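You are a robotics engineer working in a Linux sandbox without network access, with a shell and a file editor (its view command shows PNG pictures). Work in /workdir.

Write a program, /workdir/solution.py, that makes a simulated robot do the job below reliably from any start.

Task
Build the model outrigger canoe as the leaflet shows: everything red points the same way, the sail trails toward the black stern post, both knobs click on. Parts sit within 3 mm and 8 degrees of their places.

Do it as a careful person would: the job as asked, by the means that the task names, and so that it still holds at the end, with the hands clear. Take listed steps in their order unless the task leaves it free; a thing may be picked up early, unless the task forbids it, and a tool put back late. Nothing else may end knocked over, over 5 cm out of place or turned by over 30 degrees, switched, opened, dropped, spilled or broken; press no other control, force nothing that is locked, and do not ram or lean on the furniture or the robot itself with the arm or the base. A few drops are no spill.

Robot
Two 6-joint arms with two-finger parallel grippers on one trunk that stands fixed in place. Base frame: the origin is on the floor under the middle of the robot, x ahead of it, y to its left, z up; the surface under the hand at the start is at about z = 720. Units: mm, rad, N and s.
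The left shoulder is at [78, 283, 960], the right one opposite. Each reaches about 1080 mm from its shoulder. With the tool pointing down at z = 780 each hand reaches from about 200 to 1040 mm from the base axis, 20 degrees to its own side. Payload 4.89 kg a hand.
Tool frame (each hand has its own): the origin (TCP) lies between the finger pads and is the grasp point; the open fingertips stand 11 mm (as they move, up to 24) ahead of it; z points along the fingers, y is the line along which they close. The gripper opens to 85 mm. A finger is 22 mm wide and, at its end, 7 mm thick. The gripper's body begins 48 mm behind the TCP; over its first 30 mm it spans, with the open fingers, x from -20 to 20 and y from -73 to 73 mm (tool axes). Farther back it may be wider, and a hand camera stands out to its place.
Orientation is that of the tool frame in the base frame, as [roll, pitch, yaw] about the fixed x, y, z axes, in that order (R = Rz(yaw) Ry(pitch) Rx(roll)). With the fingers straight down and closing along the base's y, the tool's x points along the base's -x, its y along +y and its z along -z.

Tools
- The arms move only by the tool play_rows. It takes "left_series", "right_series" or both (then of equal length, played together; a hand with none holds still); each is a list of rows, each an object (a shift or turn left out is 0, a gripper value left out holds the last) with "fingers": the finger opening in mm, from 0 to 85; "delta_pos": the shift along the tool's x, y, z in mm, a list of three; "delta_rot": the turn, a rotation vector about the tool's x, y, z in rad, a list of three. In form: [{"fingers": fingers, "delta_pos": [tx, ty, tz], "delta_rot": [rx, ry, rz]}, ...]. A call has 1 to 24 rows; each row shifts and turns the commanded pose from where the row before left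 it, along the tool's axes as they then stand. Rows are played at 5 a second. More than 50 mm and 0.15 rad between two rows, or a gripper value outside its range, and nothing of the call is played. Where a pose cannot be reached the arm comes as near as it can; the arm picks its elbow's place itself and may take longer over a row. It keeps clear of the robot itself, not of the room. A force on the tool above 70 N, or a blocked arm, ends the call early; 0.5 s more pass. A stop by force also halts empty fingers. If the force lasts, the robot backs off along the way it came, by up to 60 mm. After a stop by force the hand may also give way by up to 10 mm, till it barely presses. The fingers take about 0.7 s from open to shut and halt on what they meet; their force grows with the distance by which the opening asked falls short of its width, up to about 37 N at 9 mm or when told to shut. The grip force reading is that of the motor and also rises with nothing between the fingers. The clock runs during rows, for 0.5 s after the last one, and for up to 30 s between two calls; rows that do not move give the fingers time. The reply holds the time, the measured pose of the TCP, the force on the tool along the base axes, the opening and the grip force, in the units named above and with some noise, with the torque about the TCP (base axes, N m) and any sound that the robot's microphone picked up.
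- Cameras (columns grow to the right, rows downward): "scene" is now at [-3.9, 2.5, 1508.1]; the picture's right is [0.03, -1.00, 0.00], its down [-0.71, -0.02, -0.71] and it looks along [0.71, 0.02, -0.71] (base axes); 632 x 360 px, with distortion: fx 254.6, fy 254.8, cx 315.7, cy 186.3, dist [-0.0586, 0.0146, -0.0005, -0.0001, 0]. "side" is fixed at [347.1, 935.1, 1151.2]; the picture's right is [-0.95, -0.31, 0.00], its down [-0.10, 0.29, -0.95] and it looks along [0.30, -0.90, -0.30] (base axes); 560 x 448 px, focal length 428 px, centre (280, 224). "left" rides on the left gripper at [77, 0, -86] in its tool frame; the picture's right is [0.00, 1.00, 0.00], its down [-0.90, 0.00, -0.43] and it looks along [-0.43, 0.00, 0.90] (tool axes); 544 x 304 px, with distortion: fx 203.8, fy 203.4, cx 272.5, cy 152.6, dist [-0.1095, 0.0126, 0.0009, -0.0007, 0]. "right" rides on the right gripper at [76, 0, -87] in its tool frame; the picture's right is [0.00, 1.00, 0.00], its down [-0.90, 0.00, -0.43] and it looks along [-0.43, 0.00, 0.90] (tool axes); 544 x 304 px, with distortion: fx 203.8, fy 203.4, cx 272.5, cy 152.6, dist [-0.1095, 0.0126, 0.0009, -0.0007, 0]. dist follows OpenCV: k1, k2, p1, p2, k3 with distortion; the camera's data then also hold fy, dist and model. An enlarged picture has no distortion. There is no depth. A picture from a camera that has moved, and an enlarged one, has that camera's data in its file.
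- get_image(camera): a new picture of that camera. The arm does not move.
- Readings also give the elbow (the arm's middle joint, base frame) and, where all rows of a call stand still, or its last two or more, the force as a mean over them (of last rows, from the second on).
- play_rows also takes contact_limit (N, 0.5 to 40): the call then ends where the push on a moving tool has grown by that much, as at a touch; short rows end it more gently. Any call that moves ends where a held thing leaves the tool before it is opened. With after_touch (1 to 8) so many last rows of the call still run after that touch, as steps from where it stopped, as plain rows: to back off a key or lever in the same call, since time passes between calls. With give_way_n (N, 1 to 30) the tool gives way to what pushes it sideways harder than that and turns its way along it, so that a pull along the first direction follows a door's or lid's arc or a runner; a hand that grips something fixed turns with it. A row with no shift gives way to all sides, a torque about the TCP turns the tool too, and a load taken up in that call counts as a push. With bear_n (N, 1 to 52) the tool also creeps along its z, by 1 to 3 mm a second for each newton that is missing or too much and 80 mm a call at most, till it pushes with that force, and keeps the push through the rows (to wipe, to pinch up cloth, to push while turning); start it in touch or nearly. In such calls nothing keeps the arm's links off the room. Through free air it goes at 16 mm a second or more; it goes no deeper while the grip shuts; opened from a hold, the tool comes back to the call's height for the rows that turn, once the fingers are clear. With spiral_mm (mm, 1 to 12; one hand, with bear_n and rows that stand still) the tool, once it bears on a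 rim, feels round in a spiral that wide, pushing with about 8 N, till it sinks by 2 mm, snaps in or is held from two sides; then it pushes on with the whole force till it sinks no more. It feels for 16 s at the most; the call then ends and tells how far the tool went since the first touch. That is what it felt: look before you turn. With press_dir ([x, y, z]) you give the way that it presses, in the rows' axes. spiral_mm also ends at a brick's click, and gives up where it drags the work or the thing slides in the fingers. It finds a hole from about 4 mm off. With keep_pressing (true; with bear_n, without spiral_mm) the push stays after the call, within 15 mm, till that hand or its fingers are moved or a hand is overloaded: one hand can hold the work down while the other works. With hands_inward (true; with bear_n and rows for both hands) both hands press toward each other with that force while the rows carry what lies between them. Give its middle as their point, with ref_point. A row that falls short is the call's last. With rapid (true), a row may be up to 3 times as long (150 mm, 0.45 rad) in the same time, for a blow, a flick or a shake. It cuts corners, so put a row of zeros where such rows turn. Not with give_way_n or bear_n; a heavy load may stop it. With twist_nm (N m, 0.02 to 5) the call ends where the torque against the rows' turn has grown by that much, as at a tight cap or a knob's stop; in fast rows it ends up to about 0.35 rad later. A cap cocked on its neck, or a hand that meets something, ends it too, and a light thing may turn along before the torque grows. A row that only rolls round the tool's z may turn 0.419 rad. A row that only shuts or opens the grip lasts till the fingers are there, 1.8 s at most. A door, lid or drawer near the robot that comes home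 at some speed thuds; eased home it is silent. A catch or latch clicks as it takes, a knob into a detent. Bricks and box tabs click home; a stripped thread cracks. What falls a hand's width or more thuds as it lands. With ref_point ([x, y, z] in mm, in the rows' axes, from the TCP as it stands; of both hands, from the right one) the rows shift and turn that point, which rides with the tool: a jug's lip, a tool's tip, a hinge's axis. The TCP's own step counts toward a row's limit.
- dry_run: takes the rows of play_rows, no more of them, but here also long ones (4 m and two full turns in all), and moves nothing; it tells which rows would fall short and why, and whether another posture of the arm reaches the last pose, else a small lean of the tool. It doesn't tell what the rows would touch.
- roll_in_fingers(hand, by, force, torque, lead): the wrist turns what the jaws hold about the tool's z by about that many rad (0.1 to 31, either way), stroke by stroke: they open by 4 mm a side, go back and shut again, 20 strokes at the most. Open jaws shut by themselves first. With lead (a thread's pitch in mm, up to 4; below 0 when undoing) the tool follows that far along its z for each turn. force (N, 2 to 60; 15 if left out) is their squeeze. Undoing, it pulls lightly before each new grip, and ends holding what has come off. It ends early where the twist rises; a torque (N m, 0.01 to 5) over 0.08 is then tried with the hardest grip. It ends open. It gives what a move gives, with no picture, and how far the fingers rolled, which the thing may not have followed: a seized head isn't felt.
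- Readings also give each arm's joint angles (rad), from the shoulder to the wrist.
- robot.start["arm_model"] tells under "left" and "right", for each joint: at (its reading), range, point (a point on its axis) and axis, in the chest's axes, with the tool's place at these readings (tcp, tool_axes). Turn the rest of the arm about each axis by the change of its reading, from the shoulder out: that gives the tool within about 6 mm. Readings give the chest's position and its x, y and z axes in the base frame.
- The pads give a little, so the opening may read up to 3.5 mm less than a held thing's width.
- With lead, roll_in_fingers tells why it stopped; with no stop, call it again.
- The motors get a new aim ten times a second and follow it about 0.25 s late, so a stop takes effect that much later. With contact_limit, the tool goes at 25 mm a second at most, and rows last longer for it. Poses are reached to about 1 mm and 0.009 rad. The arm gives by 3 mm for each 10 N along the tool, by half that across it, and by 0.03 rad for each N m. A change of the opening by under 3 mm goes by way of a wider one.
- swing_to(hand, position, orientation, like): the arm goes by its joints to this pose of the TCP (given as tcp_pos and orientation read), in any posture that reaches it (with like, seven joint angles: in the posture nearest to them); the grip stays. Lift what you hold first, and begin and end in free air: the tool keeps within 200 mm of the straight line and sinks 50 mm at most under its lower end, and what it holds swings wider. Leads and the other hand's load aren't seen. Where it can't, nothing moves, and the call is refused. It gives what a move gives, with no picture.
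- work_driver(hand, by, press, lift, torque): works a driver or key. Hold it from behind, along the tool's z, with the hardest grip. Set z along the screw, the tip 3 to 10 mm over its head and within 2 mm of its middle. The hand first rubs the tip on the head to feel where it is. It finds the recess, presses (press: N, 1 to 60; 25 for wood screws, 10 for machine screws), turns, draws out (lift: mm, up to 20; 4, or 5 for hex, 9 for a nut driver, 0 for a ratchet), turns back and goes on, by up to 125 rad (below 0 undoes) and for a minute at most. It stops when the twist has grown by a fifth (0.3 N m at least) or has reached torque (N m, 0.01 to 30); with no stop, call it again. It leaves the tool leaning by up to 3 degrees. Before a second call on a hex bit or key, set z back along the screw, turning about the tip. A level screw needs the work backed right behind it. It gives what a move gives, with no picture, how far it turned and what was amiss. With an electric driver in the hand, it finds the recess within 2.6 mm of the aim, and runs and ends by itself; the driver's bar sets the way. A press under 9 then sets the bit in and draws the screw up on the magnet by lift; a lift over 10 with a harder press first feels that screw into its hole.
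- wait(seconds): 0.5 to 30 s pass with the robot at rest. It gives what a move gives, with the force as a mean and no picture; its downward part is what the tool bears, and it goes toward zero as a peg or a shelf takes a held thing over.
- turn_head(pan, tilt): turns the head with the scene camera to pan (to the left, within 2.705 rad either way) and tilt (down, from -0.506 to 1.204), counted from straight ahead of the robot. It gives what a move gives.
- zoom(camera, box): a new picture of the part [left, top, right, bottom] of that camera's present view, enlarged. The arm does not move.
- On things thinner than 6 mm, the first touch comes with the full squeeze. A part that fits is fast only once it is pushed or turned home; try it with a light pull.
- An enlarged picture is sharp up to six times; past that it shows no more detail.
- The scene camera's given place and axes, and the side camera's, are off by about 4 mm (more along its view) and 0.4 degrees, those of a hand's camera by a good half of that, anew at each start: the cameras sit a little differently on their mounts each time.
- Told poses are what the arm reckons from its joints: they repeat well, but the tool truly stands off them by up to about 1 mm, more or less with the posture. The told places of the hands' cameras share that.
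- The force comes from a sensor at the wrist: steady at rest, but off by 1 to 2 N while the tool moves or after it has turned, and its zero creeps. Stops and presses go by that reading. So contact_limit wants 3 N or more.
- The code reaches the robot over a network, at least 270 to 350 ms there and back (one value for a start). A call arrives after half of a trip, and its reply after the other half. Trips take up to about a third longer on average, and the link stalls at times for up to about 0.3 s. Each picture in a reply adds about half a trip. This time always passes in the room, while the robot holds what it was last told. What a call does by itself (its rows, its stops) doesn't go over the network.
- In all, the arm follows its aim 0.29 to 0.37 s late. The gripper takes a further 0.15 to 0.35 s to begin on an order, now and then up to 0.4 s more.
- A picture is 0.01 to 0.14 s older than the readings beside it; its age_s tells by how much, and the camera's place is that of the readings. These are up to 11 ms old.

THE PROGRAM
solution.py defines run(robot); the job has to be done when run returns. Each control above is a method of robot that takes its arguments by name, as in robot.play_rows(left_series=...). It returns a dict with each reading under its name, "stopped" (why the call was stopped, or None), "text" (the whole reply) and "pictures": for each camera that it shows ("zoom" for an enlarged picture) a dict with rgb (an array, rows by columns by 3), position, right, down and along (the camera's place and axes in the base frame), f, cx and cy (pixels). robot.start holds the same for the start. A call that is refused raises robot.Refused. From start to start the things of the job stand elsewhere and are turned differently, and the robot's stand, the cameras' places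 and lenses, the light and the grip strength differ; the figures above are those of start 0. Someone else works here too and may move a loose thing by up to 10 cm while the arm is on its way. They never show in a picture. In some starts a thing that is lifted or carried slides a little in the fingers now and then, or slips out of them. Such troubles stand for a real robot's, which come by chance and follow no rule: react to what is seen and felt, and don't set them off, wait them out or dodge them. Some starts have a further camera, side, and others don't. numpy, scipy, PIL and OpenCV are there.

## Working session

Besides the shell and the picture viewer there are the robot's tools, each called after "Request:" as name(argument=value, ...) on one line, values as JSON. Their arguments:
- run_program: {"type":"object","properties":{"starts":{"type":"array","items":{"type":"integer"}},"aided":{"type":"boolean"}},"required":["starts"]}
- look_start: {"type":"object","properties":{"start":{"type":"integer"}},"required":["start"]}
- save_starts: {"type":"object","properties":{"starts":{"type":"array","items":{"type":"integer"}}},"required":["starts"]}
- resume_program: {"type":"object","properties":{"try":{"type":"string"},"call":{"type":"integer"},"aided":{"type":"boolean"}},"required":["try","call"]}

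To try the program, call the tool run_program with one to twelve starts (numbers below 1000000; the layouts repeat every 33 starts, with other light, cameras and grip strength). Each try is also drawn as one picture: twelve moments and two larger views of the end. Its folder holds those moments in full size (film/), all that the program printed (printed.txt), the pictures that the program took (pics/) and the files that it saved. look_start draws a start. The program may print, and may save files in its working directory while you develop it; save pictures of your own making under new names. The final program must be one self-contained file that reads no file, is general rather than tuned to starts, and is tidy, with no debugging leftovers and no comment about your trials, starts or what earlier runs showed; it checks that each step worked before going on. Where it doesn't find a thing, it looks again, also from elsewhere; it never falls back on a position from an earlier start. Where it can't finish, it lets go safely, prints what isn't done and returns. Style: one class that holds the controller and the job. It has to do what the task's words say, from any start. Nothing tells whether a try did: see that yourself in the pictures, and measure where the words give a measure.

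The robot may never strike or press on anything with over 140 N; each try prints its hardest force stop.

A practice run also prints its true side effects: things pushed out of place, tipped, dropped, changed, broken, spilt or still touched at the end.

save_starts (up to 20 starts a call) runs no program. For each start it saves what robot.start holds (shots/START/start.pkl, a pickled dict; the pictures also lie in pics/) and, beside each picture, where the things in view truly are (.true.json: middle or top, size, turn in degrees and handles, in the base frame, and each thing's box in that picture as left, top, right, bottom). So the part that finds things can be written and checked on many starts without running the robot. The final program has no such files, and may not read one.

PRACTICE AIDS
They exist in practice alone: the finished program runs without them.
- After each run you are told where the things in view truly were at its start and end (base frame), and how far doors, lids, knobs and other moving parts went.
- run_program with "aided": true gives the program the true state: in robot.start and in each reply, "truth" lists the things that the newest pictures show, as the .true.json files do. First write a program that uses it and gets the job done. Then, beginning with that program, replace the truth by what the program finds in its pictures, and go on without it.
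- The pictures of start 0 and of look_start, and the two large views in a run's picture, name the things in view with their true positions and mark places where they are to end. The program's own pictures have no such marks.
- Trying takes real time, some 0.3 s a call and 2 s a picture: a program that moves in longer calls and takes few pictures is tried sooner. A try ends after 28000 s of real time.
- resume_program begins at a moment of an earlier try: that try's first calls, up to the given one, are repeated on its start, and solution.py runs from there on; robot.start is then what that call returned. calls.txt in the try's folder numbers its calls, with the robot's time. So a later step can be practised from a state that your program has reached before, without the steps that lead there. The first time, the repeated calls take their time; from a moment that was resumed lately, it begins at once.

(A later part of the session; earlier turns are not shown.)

Request:
run_program(starts=[33,34,35,43,45,46,47,48,50,51,52,68], aided=true)

```text
start 33: the program ran to its end; ended at 709 s after 305 calls; force stops 0; side effects: none; picture: runs/017_start33/film.png
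truly, at the start (base frame, mm): outrigger float middle [696.0, -321.0, 731.0], turned -18.0 degrees; strut middle [1023.0, 332.0, 743.0], turned -69.0 degrees; boom middle [928.0, -233.0, 725.0], turned -170.0 degrees; strut middle [684.0, 289.0, 743.0], turned -62.0 degrees; boom middle [592.0, -215.0, 725.0], turned -72.0 degrees; canoe seat middle [804.0, -155.0, 724.0], turned 102.0 degrees; prow board middle [473.0, 249.0, 726.0], turned 79.0 degrees; stern post middle [795.0, 370.0, 779.0], turned -90.0 degrees; mast middle [685.0, 385.0, 777.0], turned -90.0 degrees; sail middle [855.0, 388.0, 855.0], turned -90.0 degrees; boom knob middle [865.0, -88.0, 728.0], turned 19.0 degrees; boom knob middle [867.0, -272.0, 728.0], turned -44.0 degrees; parts block middle [745.0, 385.0, 746.0], turned -90.0 degrees; green coral middle [659.0, -417.0, 749.0], turned -90.0 degrees
truly, at the end (base frame, mm): outrigger float middle [670.0, 50.0, 755.0], turned -90.0 degrees; strut middle [670.0, 140.0, 777.0], turned -104.0 degrees; boom middle [727.0, 0.0, 793.0], turned -90.0 degrees; strut middle [670.0, 1.0, 777.0], turned -74.0 degrees; boom middle [727.0, 140.0, 793.0], turned -90.0 degrees; canoe seat middle [785.0, 96.0, 792.0], turned 90.0 degrees; prow board middle [785.0, -104.0, 798.0], turned -90.0 degrees; stern post middle [785.0, 235.0, 825.0], turned -90.0 degrees; mast middle [785.0, 46.0, 817.0], turned -119.0 degrees; sail middle [786.0, 95.0, 948.0], turned -90.0 degrees; boom knob middle [785.0, 0.0, 807.0], turned 29.0 degrees; boom knob middle [785.0, 140.0, 807.0], turned -38.0 degrees; ballast weight middle [640.0, -565.0, 728.0], turned -90.0 degrees; pink coral middle [659.0, -473.0, 753.0], turned -90.0 degrees; green coral middle [659.0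, -417.0, 749.0], turned -90.0 degrees; yellow coral middle [713.0, -473.0, 761.0], turned -40.0 degrees
the canoe is built

start 34: the program ran to its end; ended at 672 s after 303 calls; force stops 0; side effects: none; picture: runs/017_start34/film.png
truly, at the start (base frame, mm): outrigger float middle [931.0, -310.0, 731.0], turned -158.0 degrees; strut middle [884.0, 123.0, 743.0], turned -130.0 degrees; boom middle [625.0, -165.0, 725.0], turned 100.0 degrees; strut middle [611.0, -46.0, 743.0], turned 175.0 degrees; boom middle [639.0, -286.0, 725.0], turned 105.0 degrees; canoe seat middle [750.0, -176.0, 724.0], turned -141.0 degrees; prow board middle [534.0, 316.0, 726.0], turned 42.0 degrees; stern post middle [816.0, 354.0, 779.0], turned -81.0 degrees; mast middle [705.0, 352.0, 777.0], turned -81.0 degrees; sail middle [873.0, 382.0, 855.0], turned -81.0 degrees; boom knob middle [816.0, -206.0, 728.0], turned 84.0 degrees; boom knob middle [870.0, -22.0, 728.0], turned 68.0 degrees; parts block middle [765.0, 361.0, 746.0], turned -81.0 degrees; green coral middle [659.0, -417.0, 749.0], turned -90.0 degrees; canoe hull middle [735.0, 70.0, 764.0], turned -90.0 degrees
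truly, at the end (base frame, mm): outrigger float middle [670.0, 50.0, 755.0], turned -90.0 degrees; strut middle [670.0, 140.0, 777.0], turned -159.0 degrees; boom middle [728.0, 140.0, 793.0], turned 90.0 degrees; strut middle [670.0, 0.0, 777.0], turned 179.0 degrees; boom middle [728.0, 0.0, 793.0], turned 90.0 degrees; canoe seat middle [785.0, 96.0, 792.0], turned -90.0 degrees; prow board middle [786.0, -104.0, 798.0], turned -89.0 degrees; stern post middle [785.0, 235.0, 825.0], turned -90.0 degrees; mast middle [785.0, 46.0, 817.0], turned -105.0 degrees; sail middle [785.0, 97.0, 947.0], turned -90.0 degrees; boom knob middle [785.0, 0.0, 807.0], turned 98.0 degrees; boom knob middle [785.0, 140.0, 807.0], turned 54.0 degrees; ballast weight middle [640.0, -565.0, 728.0], turned -90.0 degrees; pink coral middle [659.0, -473.0, 753.0], turned -90.0 degrees; green coral middle [659.0, -417.0, 749.0], turned -90.0 degrees; yellow coral middle [713.0, -473.0, 761.0], turned -40.0 degrees
the canoe is built

start 35: the program ran to its end; ended at 788 s after 332 calls; force stops 0; side effects: none; picture: runs/017_start35/film.png
truly, at the start (base frame, mm): outrigger float middle [593.0, -327.0, 731.0], turned -9.0 degrees; strut middle [487.0, 472.0, 743.0], turned -52.0 degrees; boom middle [544.0, -166.0, 725.0], turned 86.0 degrees; strut middle [780.0, 485.0, 727.0], turned -8.0 degrees; boom middle [616.0, -249.0, 725.0], turned -74.0 degrees; canoe seat middle [759.0, -204.0, 724.0], turned -13.0 degrees; prow board middle [524.0, 360.0, 726.0], turned -118.0 degrees; stern post middle [765.0, 356.0, 779.0], turned -97.0 degrees; mast middle [658.0, 384.0, 777.0], turned -97.0 degrees; sail middle [827.0, 366.0, 855.0], turned -97.0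 degrees; boom knob middle [874.0, -222.0, 728.0], turned 14.0 degrees; boom knob middle [914.0, -205.0, 728.0], turned -104.0 degrees; canoe hull middle [685.0, 70.0, 764.0], turned -90.0 degrees; parts block middle [717.0, 377.0, 746.0], turned -97.0 degrees; leaflet middle [947.0, 60.0, 853.0], turned -92.0 degrees; green coral middle [609.0, -417.0, 749.0], turned -90.0 degrees
truly, at the end (base frame, mm): outrigger float middle [620.0, 49.0, 755.0], turned -90.0 degrees; strut middle [620.0, -1.0, 777.0], turned -98.0 degrees; boom middle [678.0, 140.0, 793.0], turned 90.0 degrees; strut middle [620.0, 139.0, 777.0], turned 165.0 degrees; boom middle [678.0, 0.0, 793.0], turned -90.0 degrees; canoe seat middle [735.0, 96.0, 792.0], turned 90.0 degrees; prow board middle [735.0, -104.0, 798.0], turned -90.0 degrees; stern post middle [735.0, 235.0, 825.0], turned -90.0 degrees; mast middle [735.0, 46.0, 817.0], turned -121.0 degrees; sail middle [735.0, 95.0, 948.0], turned -88.0 degrees; boom knob middle [735.0, 140.0, 807.0], turned 11.0 degrees; boom knob middle [735.0, 0.0, 807.0], turned -32.0 degrees; ballast weight middle [590.0, -565.0, 728.0], turned -90.0 degrees; pink coral middle [609.0, -473.0, 753.0], turned -90.0 degrees; yellow coral middle [663.0, -473.0, 761.0], turned -40.0 degrees; green coral middle [609.0, -417.0, 749.0], turned -90.0 degrees
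the left hand was stopped in row 11 (left hand): the held thing left the tool; the commanded pose is now the measured one
the prow board has slipped
the canoe is built

start 43: the program ran to its end; ended at 625 s after 282 calls; force stops 0; side effects: none; picture: runs/017_start43/film.png
truly, at the start (base frame, mm): outrigger float middle [572.0, -428.0, 731.0], turned 9.0 degrees; strut middle [559.0, 267.0, 743.0], turned 109.0 degrees; boom middle [699.0, -301.0, 725.0], turned -88.0 degrees; strut middle [517.0, 185.0, 743.0], turned -65.0 degrees; boom middle [564.0, -251.0, 725.0], turned -87.0 degrees; canoe seat middle [522.0, -151.0, 724.0], turned 81.0 degrees; prow board middle [480.0, 260.0, 726.0], turned -5.0 degrees; stern post middle [814.0, 319.0, 779.0], turned -83.0 degrees; mast middle [703.0, 322.0, 777.0], turned -83.0 degrees; sail middle [872.0, 344.0, 855.0], turned -83.0 degrees; boom knob middle [843.0, -438.0, 728.0], turned 135.0 degrees; boom knob middle [833.0, -208.0, 728.0], turned -96.0 degrees; parts block middle [763.0, 329.0, 746.0], turned -83.0 degrees; canoe hull middle [685.0, -30.0, 764.0], turned -90.0 degrees
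truly, at the end (base frame, mm): outrigger float middle [620.0, -50.0, 755.0], turned -90.0 degrees; strut middle [620.0, 40.0, 777.0], turned -172.0 degrees; boom middle [678.0, -101.0, 793.0], turned -90.0 degrees; strut middle [620.0, -101.0, 777.0], turned -84.0 degrees; boom middle [678.0, 39.0, 793.0], turned -90.0 degrees; canoe seat middle [735.0, -4.0, 792.0], turned 90.0 degrees; prow board middle [735.0, -205.0, 798.0], turned -90.0 degrees; stern post middle [735.0, 134.0, 825.0], turned -90.0 degrees; mast middle [736.0, -54.0, 817.0], turned -106.0 degrees; sail middle [734.0, -3.0, 947.0], turned -90.0 degrees; boom knob middle [735.0, 40.0, 807.0], turned -117.0 degrees; boom knob middle [735.0, -100.0, 807.0], turned -167.0 degrees; pink coral middle [609.0, -573.0, 753.0], turned -90.0 degrees; green coral middle [609.0, -517.0, 749.0], turned -90.0 degrees; ballast weight middle [590.0, -665.0, 728.0], turned -90.0 degrees; yellow coral middle [663.0, -573.0, 761.0], turned -40.0 degrees
the canoe is built

start 45: the program ran to its end; ended at 719 s after 306 calls; force stops 0; side effects: none; picture: runs/017_start45/film.png
truly, at the start (base frame, mm): outrigger float middle [655.0, -419.0, 731.0], turned 169.0 degrees; strut middle [634.0, 399.0, 743.0], turned 114.0 degrees; boom middle [535.0, -190.0, 725.0], turned -124.0 degrees; strut middle [843.0, 227.0, 743.0], turned 120.0 degrees; boom middle [940.0, -355.0, 725.0], turned 17.0 degrees; canoe seat middle [876.0, -355.0, 724.0], turned -172.0 degrees; prow board middle [773.0, 212.0, 726.0], turned 10.0 degrees; stern post middle [682.0, 279.0, 779.0], turned -88.0 degrees; mast middle [571.0, 289.0, 777.0], turned -88.0 degrees; sail middle [741.0, 300.0, 855.0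], turned -88.0 degrees; boom knob middle [815.0, -288.0, 728.0], turned 63.0 degrees; boom knob middle [865.0, 6.0, 728.0], turned 32.0 degrees; parts block middle [631.0, 292.0, 746.0], turned -88.0 degrees; green coral middle [659.0, -517.0, 749.0], turned -90.0 degrees; purple coral middle [713.0, -518.0, 757.0], turned -90.0 degrees; canoe hull middle [735.0, -30.0, 764.0], turned -90.0 degrees
truly, at the end (base frame, mm): outrigger float middle [670.0, -50.0, 755.0], turned -90.0 degrees; strut middle [670.0, -100.0, 777.0], turned 65.0 degrees; boom middle [727.0, 40.0, 793.0], turned -90.0 degrees; strut middle [670.0, 39.0, 777.0], turned -164.0 degrees; boom middle [728.0, -101.0, 793.0], turned -90.0 degrees; canoe seat middle [785.0, -4.0, 792.0], turned -90.0 degrees; prow board middle [785.0, -204.0, 798.0], turned -90.0 degrees; stern post middle [784.0, 135.0, 825.0], turned -89.0 degrees; mast middle [785.0, -54.0, 817.0], turned -120.0 degrees; sail middle [785.0, -5.0, 948.0], turned -91.0 degrees; boom knob middle [785.0, 40.0, 807.0], turned -179.0 degrees; boom knob middle [785.0, -100.0, 807.0], turned 13.0 degrees; pink coral middle [659.0, -573.0, 753.0], turned -90.0 degrees; green coral middle [659.0, -517.0, 749.0], turned -90.0 degrees; ballast weight middle [640.0, -665.0, 728.0], turned -90.0 degrees; yellow coral middle [713.0, -573.0, 761.0], turned -40.0 degrees
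the canoe is built

start 46: the program ran to its end; ended at 600 s after 276 calls; force stops 0; side effects: none; picture: runs/017_start46/film.png
truly, at the start (base frame, mm): outrigger float middle [736.0, -481.0, 731.0], turned -7.0 degrees; strut middle [833.0, 110.0, 743.0], turned -49.0 degrees; boom middle [417.0, -207.0, 725.0], turned 24.0 degrees; strut middle [705.0, 135.0, 743.0], turned -153.0 degrees; boom middle [507.0, -416.0, 725.0], turned -49.0 degrees; canoe seat middle [766.0, -368.0, 724.0], turned -26.0 degrees; prow board middle [493.0, 348.0, 726.0], turned -60.0 degrees; stern post middle [824.0, 238.0, 779.0], turned -104.0 degrees; mast middle [721.0, 280.0, 777.0], turned -104.0 degrees; sail middle [887.0, 241.0, 855.0], turned -104.0 degrees; boom knob middle [902.0, -443.0, 728.0], turned 160.0 degrees; boom knob middle [847.0, -180.0, 728.0], turned -140.0 degrees; canoe hull middle [685.0, -80.0, 764.0], turned -90.0 degrees; parts block middle [780.0, 265.0, 746.0], turned -104.0 degrees
truly, at the end (base frame, mm): outrigger float middle [620.0, -100.0, 755.0], turned -90.0 degrees; strut middle [620.0, -10.0, 777.0], turned -126.0 degrees; boom middle [678.0, -11.0, 793.0], turned 90.0 degrees; strut middle [621.0, -150.0, 777.0], turned -180.0 degrees; boom middle [678.0, -150.0, 793.0], turned 90.0 degrees; canoe seat middle [735.0, -54.0, 792.0], turned -90.0 degrees; prow board middle [735.0, -254.0, 798.0], turned -90.0 degrees; stern post middle [736.0, 85.0, 825.0], turned -90.0 degrees; mast middle [735.0, -104.0, 817.0], turned -135.0 degrees; sail middle [735.0, -53.0, 947.0], turned -90.0 degrees; boom knob middle [735.0, -10.0, 807.0], turned -83.0 degrees; boom knob middle [735.0, -150.0, 807.0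], turned -128.0 degrees; pink coral middle [609.0, -623.0, 753.0], turned -90.0 degrees; green coral middle [609.0, -567.0, 749.0], turned -90.0 degrees; yellow coral middle [663.0, -623.0, 761.0], turned -40.0 degrees; purple coral middle [663.0, -568.0, 757.0], turned -90.0 degrees
the canoe is built

start 47: the program ran to its end; ended at 1143 s after 445 calls; force stops 0; side effects: none; picture: runs/017_start47/film.png
truly, at the start (base frame, mm): outrigger float middle [748.0, -353.0, 731.0], turned -1.0 degrees; strut middle [593.0, 271.0, 727.0], turned -168.0 degrees; boom middle [813.0, -209.0, 725.0], turned -86.0 degrees; strut middle [658.0, 150.0, 743.0], turned -77.0 degrees; boom middle [869.0, -270.0, 725.0], turned 105.0 degrees; canoe seat middle [1041.0, -283.0, 724.0], turned -12.0 degrees; prow board middle [869.0, 294.0, 734.0], turned -149.0 degrees; stern post middle [746.0, 344.0, 779.0], turned -90.0 degrees; mast middle [636.0, 359.0, 777.0], turned -90.0 degrees; sail middle [806.0, 362.0, 855.0], turned -90.0 degrees; boom knob middle [975.0, -358.0, 728.0], turned -109.0 degrees; boom knob middle [653.0, -423.0, 728.0], turned -10.0 degrees; parts block middle [696.0, 359.0, 746.0], turned -90.0 degrees; canoe hull middle [785.0, 20.0, 764.0], turned -90.0 degrees
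truly, at the end (base frame, mm): outrigger float middle [721.0, -1.0, 755.0], turned -90.0 degrees; strut middle [720.0, 89.0, 777.0], turned 165.0 degrees; boom middle [779.0, -50.0, 793.0], turned 90.0 degrees; strut middle [721.0, -51.0, 777.0], turned -69.0 degrees; boom middle [778.0, 89.0, 793.0], turned 90.0 degrees; canoe seat middle [836.0, 46.0, 792.0], turned 91.0 degrees; prow board middle [836.0, -155.0, 798.0], turned -90.0 degrees; stern post middle [835.0, 185.0, 825.0], turned -90.0 degrees; mast middle [836.0, -4.0, 817.0], turned -147.0 degrees; sail middle [834.0, 45.0, 948.0], turned -89.0 degrees; boom knob middle [836.0, -50.0, 807.0], turned -107.0 degrees; boom knob middle [835.0, 90.0, 807.0], turned 3.0 degrees; pink coral middle [709.0, -523.0, 753.0], turned -90.0 degrees; ballast weight middle [690.0, -615.0, 728.0], turned -90.0 degrees; green coral middle [709.0, -467.0, 749.0], turned -90.0 degrees; yellow coral middle [763.0, -523.0, 761.0], turned -40.0 degrees
the canoe is built

start 48: the program ran to its end; ended at 1023 s after 420 calls; force stops 0; side effects: none; picture: runs/017_start48/film.png
truly, at the start (base frame, mm): outrigger float middle [753.0, -329.0, 731.0], turned -1.0 degrees; strut middle [584.0, 130.0, 743.0], turned -76.0 degrees; boom middle [669.0, -156.0, 725.0], turned 95.0 degrees; strut middle [597.0, -23.0, 743.0], turned -87.0 degrees; boom middle [869.0, 25.0, 725.0], turned -9.0 degrees; canoe seat middle [1075.0, -226.0, 724.0], turned -16.0 degrees; prow board middle [916.0, 424.0, 726.0], turned -110.0 degrees; stern post middle [751.0, 345.0, 779.0], turned -88.0 degrees; mast middle [641.0, 356.0, 777.0], turned -88.0 degrees; sail middle [811.0, 365.0, 855.0], turned -88.0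 degrees; boom knob middle [573.0, -265.0, 728.0], turned 38.0 degrees; boom knob middle [928.0, -174.0, 728.0], turned -1.0 degrees; parts block middle [701.0, 358.0, 746.0], turned -88.0 degrees; green coral middle [659.0, -417.0, 749.0], turned -90.0 degrees; purple coral middle [713.0, -418.0, 757.0], turned -90.0 degrees; canoe hull middle [735.0, 70.0, 764.0], turned -90.0 degrees
truly, at the end (base frame, mm): outrigger float middle [670.0, 50.0, 755.0], turned -90.0 degrees; strut middle [671.0, 0.0, 777.0], turned -90.0 degrees; boom middle [728.0, 140.0, 793.0], turned 90.0 degrees; strut middle [670.0, 140.0, 777.0], turned -57.0 degrees; boom middle [728.0, 0.0, 793.0], turned 90.0 degrees; canoe seat middle [785.0, 96.0, 792.0], turned 91.0 degrees; prow board middle [785.0, -104.0, 798.0], turned -90.0 degrees; stern post middle [784.0, 236.0, 825.0], turned -89.0 degrees; mast middle [785.0, 47.0, 817.0], turned -106.0 degrees; sail middle [784.0, 97.0, 947.0], turned -89.0 degrees; boom knob middle [785.0, 140.0, 807.0], turned -37.0 degrees; boom knob middle [785.0, 0.0, 807.0], turned 90.0 degrees; ballast weight middle [640.0, -565.0, 728.0], turned -90.0 degrees; pink coral middle [659.0, -473.0, 753.0], turned -90.0 degrees; green coral middle [659.0, -417.0, 749.0], turned -90.0 degrees; yellow coral middle [713.0, -473.0, 761.0], turned -40.0 degrees
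the strut is not in its place
the canoe is built

start 50: the program ran to its end; ended at 724 s after 299 calls; force stops 0; side effects: none; picture: runs/017_start50/film.png
truly, at the start (base frame, mm): outrigger float middle [822.0, -394.0, 731.0], turned -174.0 degrees; strut middle [810.0, 187.0, 743.0], turned 51.0 degrees; boom middle [720.0, -232.0, 725.0], turned -60.0 degrees; strut middle [522.0, 208.0, 743.0], turned -28.0 degrees; boom middle [810.0, -54.0, 725.0], turned -174.0 degrees; canoe seat middle [550.0, -385.0, 724.0], turned 16.0 degrees; prow board middle [625.0, 446.0, 726.0], turned -158.0 degrees; stern post middle [785.0, 337.0, 779.0], turned -91.0 degrees; mast middle [675.0, 354.0, 777.0], turned -91.0 degrees; sail middle [846.0, 354.0, 855.0], turned -91.0 degrees; boom knob middle [765.0, -319.0, 728.0], turned 43.0 degrees; boom knob middle [835.0, -336.0, 728.0], turned -120.0 degrees; parts block middle [735.0, 353.0, 746.0], turned -91.0 degrees; canoe hull middle [685.0, 20.0, 764.0], turned -90.0 degrees
truly, at the end (base frame, mm): outrigger float middle [620.0, 0.0, 755.0], turned -90.0 degrees; strut middle [621.0, 90.0, 777.0], turned 76.0 degrees; boom middle [678.0, 90.0, 793.0], turned -90.0 degrees; strut middle [620.0, -49.0, 777.0], turned -47.0 degrees; boom middle [678.0, -50.0, 793.0], turned 90.0 degrees; canoe seat middle [735.0, 45.0, 792.0], turned 90.0 degrees; prow board middle [735.0, -154.0, 798.0], turned -90.0 degrees; stern post middle [735.0, 184.0, 825.0], turned -90.0 degrees; mast middle [735.0, -4.0, 817.0], turned -121.0 degrees; sail middle [736.0, 45.0, 948.0], turned -90.0 degrees; boom knob middle [735.0, 90.0, 807.0], turned 144.0 degrees; boom knob middle [735.0, -50.0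, 807.0], turned -82.0 degrees; pink coral middle [609.0, -523.0, 753.0], turned -90.0 degrees; ballast weight middle [590.0, -615.0, 728.0], turned -90.0 degrees; green coral middle [609.0, -467.0, 749.0], turned -90.0 degrees; yellow coral middle [663.0, -523.0, 761.0], turned -40.0 degrees
the canoe is built

start 51: the program ran to its end; ended at 748 s after 319 calls; force stops 0; side effects: none; picture: runs/017_start51/film.png
truly, at the start (base frame, mm): outrigger float middle [741.0, -337.0, 731.0], turned -2.0 degrees; strut middle [962.0, 427.0, 743.0], turned -100.0 degrees; boom middle [740.0, -240.0, 725.0], turned -90.0 degrees; strut middle [567.0, 363.0, 743.0], turned 140.0 degrees; boom middle [552.0, -217.0, 725.0], turned -107.0 degrees; canoe seat middle [827.0, -285.0, 724.0], turned 100.0 degrees; prow board middle [599.0, 241.0, 726.0], turned 112.0 degrees; stern post middle [851.0, 289.0, 779.0], turned -96.0 degrees; mast middle [743.0, 315.0, 777.0], turned -96.0 degrees; sail middle [912.0, 301.0, 855.0], turned -96.0 degrees; boom knob middle [955.0, -308.0, 728.0], turned 155.0 degrees; boom knob middle [623.0, -134.0, 728.0], turned 79.0 degrees; canoe hull middle [785.0, 20.0, 764.0], turned -90.0 degrees; parts block middle [802.0, 309.0, 746.0], turned -96.0 degrees
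truly, at the end (base frame, mm): outrigger float middle [720.0, 0.0, 755.0], turned -90.0 degrees; strut middle [720.0, 90.0, 777.0], turned 176.0 degrees; boom middle [777.0, -50.0, 793.0], turned -90.0 degrees; strut middle [720.0, -50.0, 777.0], turned 103.0 degrees; boom middle [778.0, 90.0, 793.0], turned -90.0 degrees; canoe seat middle [835.0, 46.0, 792.0], turned 90.0 degrees; prow board middle [835.0, -154.0, 798.0], turned -90.0 degrees; stern post middle [835.0, 185.0, 825.0], turned -89.0 degrees; mast middle [836.0, -4.0, 817.0], turned -135.0 degrees; sail middle [837.0, 47.0, 947.0], turned -91.0 degrees; boom knob middle [835.0, -50.0, 807.0], turned 124.0 degrees; boom knob middle [835.0, 90.0, 807.0], turned 7.0 degrees; pink coral middle [709.0, -523.0, 753.0], turned -90.0 degrees; ballast weight middle [690.0, -615.0, 728.0], turned -90.0 degrees; green coral middle [709.0, -467.0, 749.0], turned -90.0 degrees; yellow coral middle [763.0, -523.0, 761.0], turned -40.0 degrees
the canoe is built

start 52: the program ran to its end; ended at 710 s after 299 calls; force stops 0; side effects: none; picture: runs/017_start52/film.png
truly, at the start (base frame, mm): outrigger float middle [856.0, -253.0, 731.0], turned -5.0 degrees; strut middle [651.0, 432.0, 743.0], turned 74.0 degrees; boom middle [723.0, -173.0, 725.0], turned -93.0 degrees; strut middle [1044.0, 383.0, 743.0], turned -155.0 degrees; boom middle [601.0, 0.0, 725.0], turned 11.0 degrees; canoe seat middle [851.0, -327.0, 724.0], turned -87.0 degrees; prow board middle [585.0, 268.0, 726.0], turned -7.0 degrees; stern post middle [890.0, 370.0, 779.0], turned -86.0 degrees; mast middle [779.0, 377.0, 777.0], turned -86.0 degrees; sail middle [948.0, 392.0, 855.0], turned -86.0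 degrees; boom knob middle [965.0, -87.0, 728.0], turned -76.0 degrees; boom knob middle [834.0, -194.0, 728.0], turned 180.0 degrees; parts block middle [839.0, 381.0, 746.0], turned -86.0 degrees; green coral middle [759.0, -417.0, 749.0], turned -90.0 degrees
truly, at the end (base frame, mm): outrigger float middle [770.0, 50.0, 755.0], turned -90.0 degrees; strut middle [770.0, 0.0, 777.0], turned 46.0 degrees; boom middle [827.0, 0.0, 793.0], turned -90.0 degrees; strut middle [770.0, 140.0, 777.0], turned 166.0 degrees; boom middle [827.0, 140.0, 793.0], turned -90.0 degrees; canoe seat middle [884.0, 96.0, 792.0], turned 90.0 degrees; prow board middle [885.0, -104.0, 798.0], turned -89.0 degrees; stern post middle [885.0, 235.0, 825.0], turned -90.0 degrees; mast middle [885.0, 46.0, 817.0], turned -120.0 degrees; sail middle [886.0, 95.0, 948.0], turned -91.0 degrees; boom knob middle [885.0, 0.0, 807.0], turned -96.0 degrees; boom knob middle [885.0, 140.0, 807.0], turned -140.0 degrees; ballast weight middle [740.0, -565.0, 728.0], turned -90.0 degrees; pink coral middle [759.0, -473.0, 753.0], turned -90.0 degrees; green coral middle [759.0, -417.0, 749.0], turned -90.0 degrees; yellow coral middle [813.0, -473.0, 761.0], turned -40.0 degrees
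the canoe is built

start 68: the program ran to its end; ended at 673 s after 293 calls; force stops 0; side effects: none; picture: runs/017_start68/film.png
truly, at the start (base frame, mm): outrigger float middle [593.0, -327.0, 731.0], turned -9.0 degrees; strut middle [487.0, 472.0, 743.0], turned -52.0 degrees; boom middle [544.0, -166.0, 725.0], turned 86.0 degrees; strut middle [780.0, 485.0, 727.0], turned -8.0 degrees; boom middle [616.0, -249.0, 725.0], turned -74.0 degrees; canoe seat middle [759.0, -204.0, 724.0], turned -13.0 degrees; prow board middle [524.0, 360.0, 726.0], turned -118.0 degrees; stern post middle [765.0, 356.0, 779.0], turned -97.0 degrees; mast middle [658.0, 384.0, 777.0], turned -97.0 degrees; sail middle [827.0, 366.0, 855.0], turned -97.0 degrees; boom knob middle [874.0, -222.0, 728.0], turned 14.0 degrees; boom knob middle [914.0, -205.0, 728.0], turned -104.0 degrees; parts block middle [717.0, 377.0, 746.0], turned -97.0 degrees; canoe hull middle [685.0, 70.0, 764.0], turned -90.0 degrees; green coral middle [609.0, -417.0, 749.0], turned -90.0 degrees
truly, at the end (base frame, mm): outrigger float middle [620.0, 50.0, 755.0], turned -90.0 degrees; strut middle [620.0, 0.0, 777.0], turned -108.0 degrees; boom middle [678.0, 140.0, 793.0], turned 90.0 degrees; strut middle [620.0, 140.0, 777.0], turned 165.0 degrees; boom middle [677.0, 0.0, 793.0], turned -90.0 degrees; canoe seat middle [735.0, 95.0, 792.0], turned 90.0 degrees; prow board middle [735.0, -104.0, 798.0], turned -90.0 degrees; stern post middle [735.0, 235.0, 825.0], turned -90.0 degrees; mast middle [735.0, 46.0, 817.0], turned -120.0 degrees; sail middle [734.0, 95.0, 948.0], turned -90.0 degrees; boom knob middle [735.0, 140.0, 807.0], turned -2.0 degrees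; boom knob middle [735.0, 0.0, 807.0], turned -148.0 degrees; ballast weight middle [590.0, -565.0, 728.0], turned -90.0 degrees; pink coral middle [609.0, -473.0, 753.0], turned -90.0 degrees; yellow coral middle [663.0, -473.0, 761.0], turned -40.0 degrees; green coral middle [609.0, -417.0, 749.0], turned -90.0 degrees
the canoe is built
```

```bash
cd /workdir; grep -h "STEP\|REVIEW\|TROUBLE\|prepared\|inspected\|EXAM" runs/017_start47/log.txt | cut -c1-150; echo; grep -h "STEP\|REVIEW\|TROUBLE\|prepared\|inspected\|EXAM" runs/017_start48/log.txt | cut -c1-170
```

```text
[28 t=84 c=37] inspected [614. 286. 728.] missing ['strut']
[31 t=93 c=37] inspected [ 768. -434.  728.] missing ['strut']
[34 t=101 c=39] inspected [943. 407. 728.] missing ['strut']
[36 t=107 c=40] inspected [885.  17. 728.] missing ['strut']
[39 t=118 c=41] inspected [ 857. -193.  728.] missing ['strut']
[42 t=127 c=42] inspected [824. 227. 728.] missing ['strut']
[44 t=132 c=45] inspected [733. 406. 728.] missing ['strut']
[47 t=141 c=46] inspected [ 918. -433.  728.] missing ['strut']
[50 t=151 c=47] inspected [1184.  229.  728.] missing ['strut']
[53 t=162 c=49] inspected [1127. -252.  728.] missing ['strut']
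[56 t=173 c=49] inspected [1093.  408.  728.] missing ['strut']
[58 t=179 c=50] inspected [1185.   19.  728.] missing ['strut']
[61 t=188 c=51] inspected [ 618. -434.  728.] missing ['strut']
[64 t=196 c=51] inspected [705.  76. 728.] missing ['strut']
[66 t=201 c=53] inspected [523. 405. 728.] missing ['strut']
[69 t=209 c=54] inspected [ 706. -134.  728.] missing ['strut']
[72 t=220 c=54] inspected [974. 227. 728.] missing ['strut']
[75 t=231 c=57] inspected [1186.  -41.  728.] missing ['strut']
[78 t=244 c=60] inspected [495.  75. 728.] missing ['strut']
[81 t=254 c=65] inspected [ 496. -135.  728.] missing ['strut']
[83 t=264 c=66] inspected [1098. -432.  728.] missing ['strut']
[85 t=270 c=67] inspected [ 497. -345.  728.] missing ['strut']
[88 t=277 c=70] inspected [464. 285. 728.] missing ['strut']
[91 t=287 c=71] inspected [ 677. -254.  728.] missing ['strut']
[93 t=291 c=73] inspected [ 917. -253.  728.] missing ['strut']
[95 t=297 c=74] inspected [ 468. -435.  728.] missing ['strut']
[95] t=297 cpu=74 prepared missing ['strut']
[95 t=297 c=74] STEP 0 float
[112 t=331 c=76] STEP 1 strut
[124 t=358 c=95] inspected [613. 285. 728.] missing ['strut']
[126 t=368 c=96] inspected [942. 407. 728.] missing ['strut']
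[128 t=374 c=98] inspected [884. 107. 728.] missing ['strut']
[131 t=386 c=99] inspected [ 826. -193.  728.] missing ['strut']
[133 t=390 c=100] inspected [ 768. -464.  728.] missing ['strut']
[136 t=397 c=102] inspected [762. 376. 728.] missing ['strut']
[139 t=407 c=103] inspected [855. -13. 728.] missing ['strut']
[142 t=418 c=106] inspected [1037. -282.  728.] missing ['strut']
[145 t=430 c=107] inspected [1183.  229.  728.] missing ['strut']
[148 t=442 c=108] inspected [1185. -101.  728.] missing ['strut']
[151 t=453 c=109] inspected [1092.  408.  728.] missing ['strut']
[154 t=462 c=110] inspected [ 978. -462.  728.] missing ['strut']
[157 t=470 c=110] inspected [552. 435. 728.] missing ['strut']
[159 t=475 c=111] inspected [823. 197. 728.] missing ['strut']
[161 t=479 c=112] inspected [674.  76. 728.] missing ['strut']
[164 t=490 c=113] inspected [1184.  109.  728.] missing ['strut']
[168 t=501 c=114] inspected [ 557. -375.  728.] missing ['strut']
[170 t=505 c=116] inspected [ 645. -105.  728.] missing ['strut']
[173 t=515 c=117] inspected [464. 104. 728.] missing ['strut']
[176 t=525 c=119] inspected [ 466. -166.  728.] missing ['strut']
[178 t=531 c=120] inspected [1128. -431.  728.] missing ['strut']
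[181 t=541 c=121] inspected [433. 314. 728.] missing ['strut']
[184 t=549 c=122] inspected [ 677. -284.  728.] missing ['strut']
[186 t=553 c=123] inspected [ 468. -436.  728.] missing ['strut']
[188 t=558 c=123] inspected [ 887. -283.  728.] missing ['strut']
[191 t=567 c=124] inspected [464.  44. 728.] missing ['strut']
[193 t=572 c=125] inspected [973. 288. 728.] missing ['strut']
[215 t=616 c=129] STEP 2 strut
[227 t=646 c=148] inspected [613. 285. 728.] missing []
[244 t=681 c=150] STEP 3 boom
[263 t=725 c=152] STEP 4 boom
[281 t=764 c=154] REVIEW
[292 t=793 c=157] REVIEWED [0, 1, 2, 3, 4]
[292 t=793 c=157] STEP 5 knob
[310 t=832 c=160] STEP 6 knob
[327 t=864 c=162] STEP 7 seat
[348 t=905 c=164] STEP 8 prow board
[355 t=925 c=174] EXAMINED prow board close [871. 295. 734.] merits ['0.53', '-0.00'] at [869.1 294.4 734.6] up [-0.4 -0.   0.9] flat err [0.1 0.4 0.6
[371 t=968 c=176] STEP 9 stern post
[388 t=1002 c=178] STEP 10 mast
[406 t=1039 c=181] STEP 11 sail
[433 t=1106 c=187] REVIEW
[444 t=1137 c=191] REVIEWED [0, 1, 2, 3, 4, 5, 6, 7, 8, 9, 10, 11]

[28 t=87 c=34] inspected [1047.  396.  728.] missing ['boom']
[31 t=97 c=34] inspected [ 714. -382.  729.] missing ['boom']
[34 t=105 c=37] inspected [867. 337. 728.] missing ['boom']
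[36 t=113 c=39] inspected [806. 127. 728.] missing []
[36] t=113 cpu=39 prepared missing []
[36 t=113 c=39] STEP 0 float
[54 t=156 c=41] STEP 1 strut
[71 t=190 c=46] STEP 2 strut
[89 t=232 c=49] STEP 3 boom
[105 t=267 c=52] STEP 4 boom
[151 t=363 c=57] REVIEW
[159 t=381 c=58] TROUBLE the strut is not in its place ['verify']
[171 t=413 c=61] REVIEWED [0, 2, 3]
[171 t=413 c=61] STEP 1 strut
[187 t=461 c=93] EXAMINED strut close [563.   3. 728.] merits ['0.70', '0.69'] at [561.2   3.  727. ] up [ 0.2  1.  -0. ] flat err [-0.8 -0.  -1. ] yaw 97 tilt 90
[203 t=504 c=96] STEP 4 boom
[221 t=545 c=98] REVIEW
[233 t=572 c=102] REVIEWED [0, 1, 2, 3, 4]
[233 t=572 c=102] STEP 5 knob
[250 t=606 c=104] STEP 6 knob
[270 t=649 c=107] STEP 7 seat
[293 t=697 c=111] STEP 8 prow board
[314 t=766 c=132] EXAMINED prow board close [515. 150. 735.] merits ['0.58', '0.58'] at [512.8 148.3 734.2] up [-0.4  0.   0.9] flat err [ 0.8 -0.7  0.2] yaw -44 tilt 22
[332 t=816 c=133] STEP 9 stern post
[352 t=858 c=136] STEP 10 mast
[369 t=893 c=138] STEP 11 sail
[405 t=975 c=145] REVIEW
[419 t=1018 c=150] REVIEWED [0, 1, 2, 3, 4, 5, 6, 7, 8, 9, 10, 11]
```

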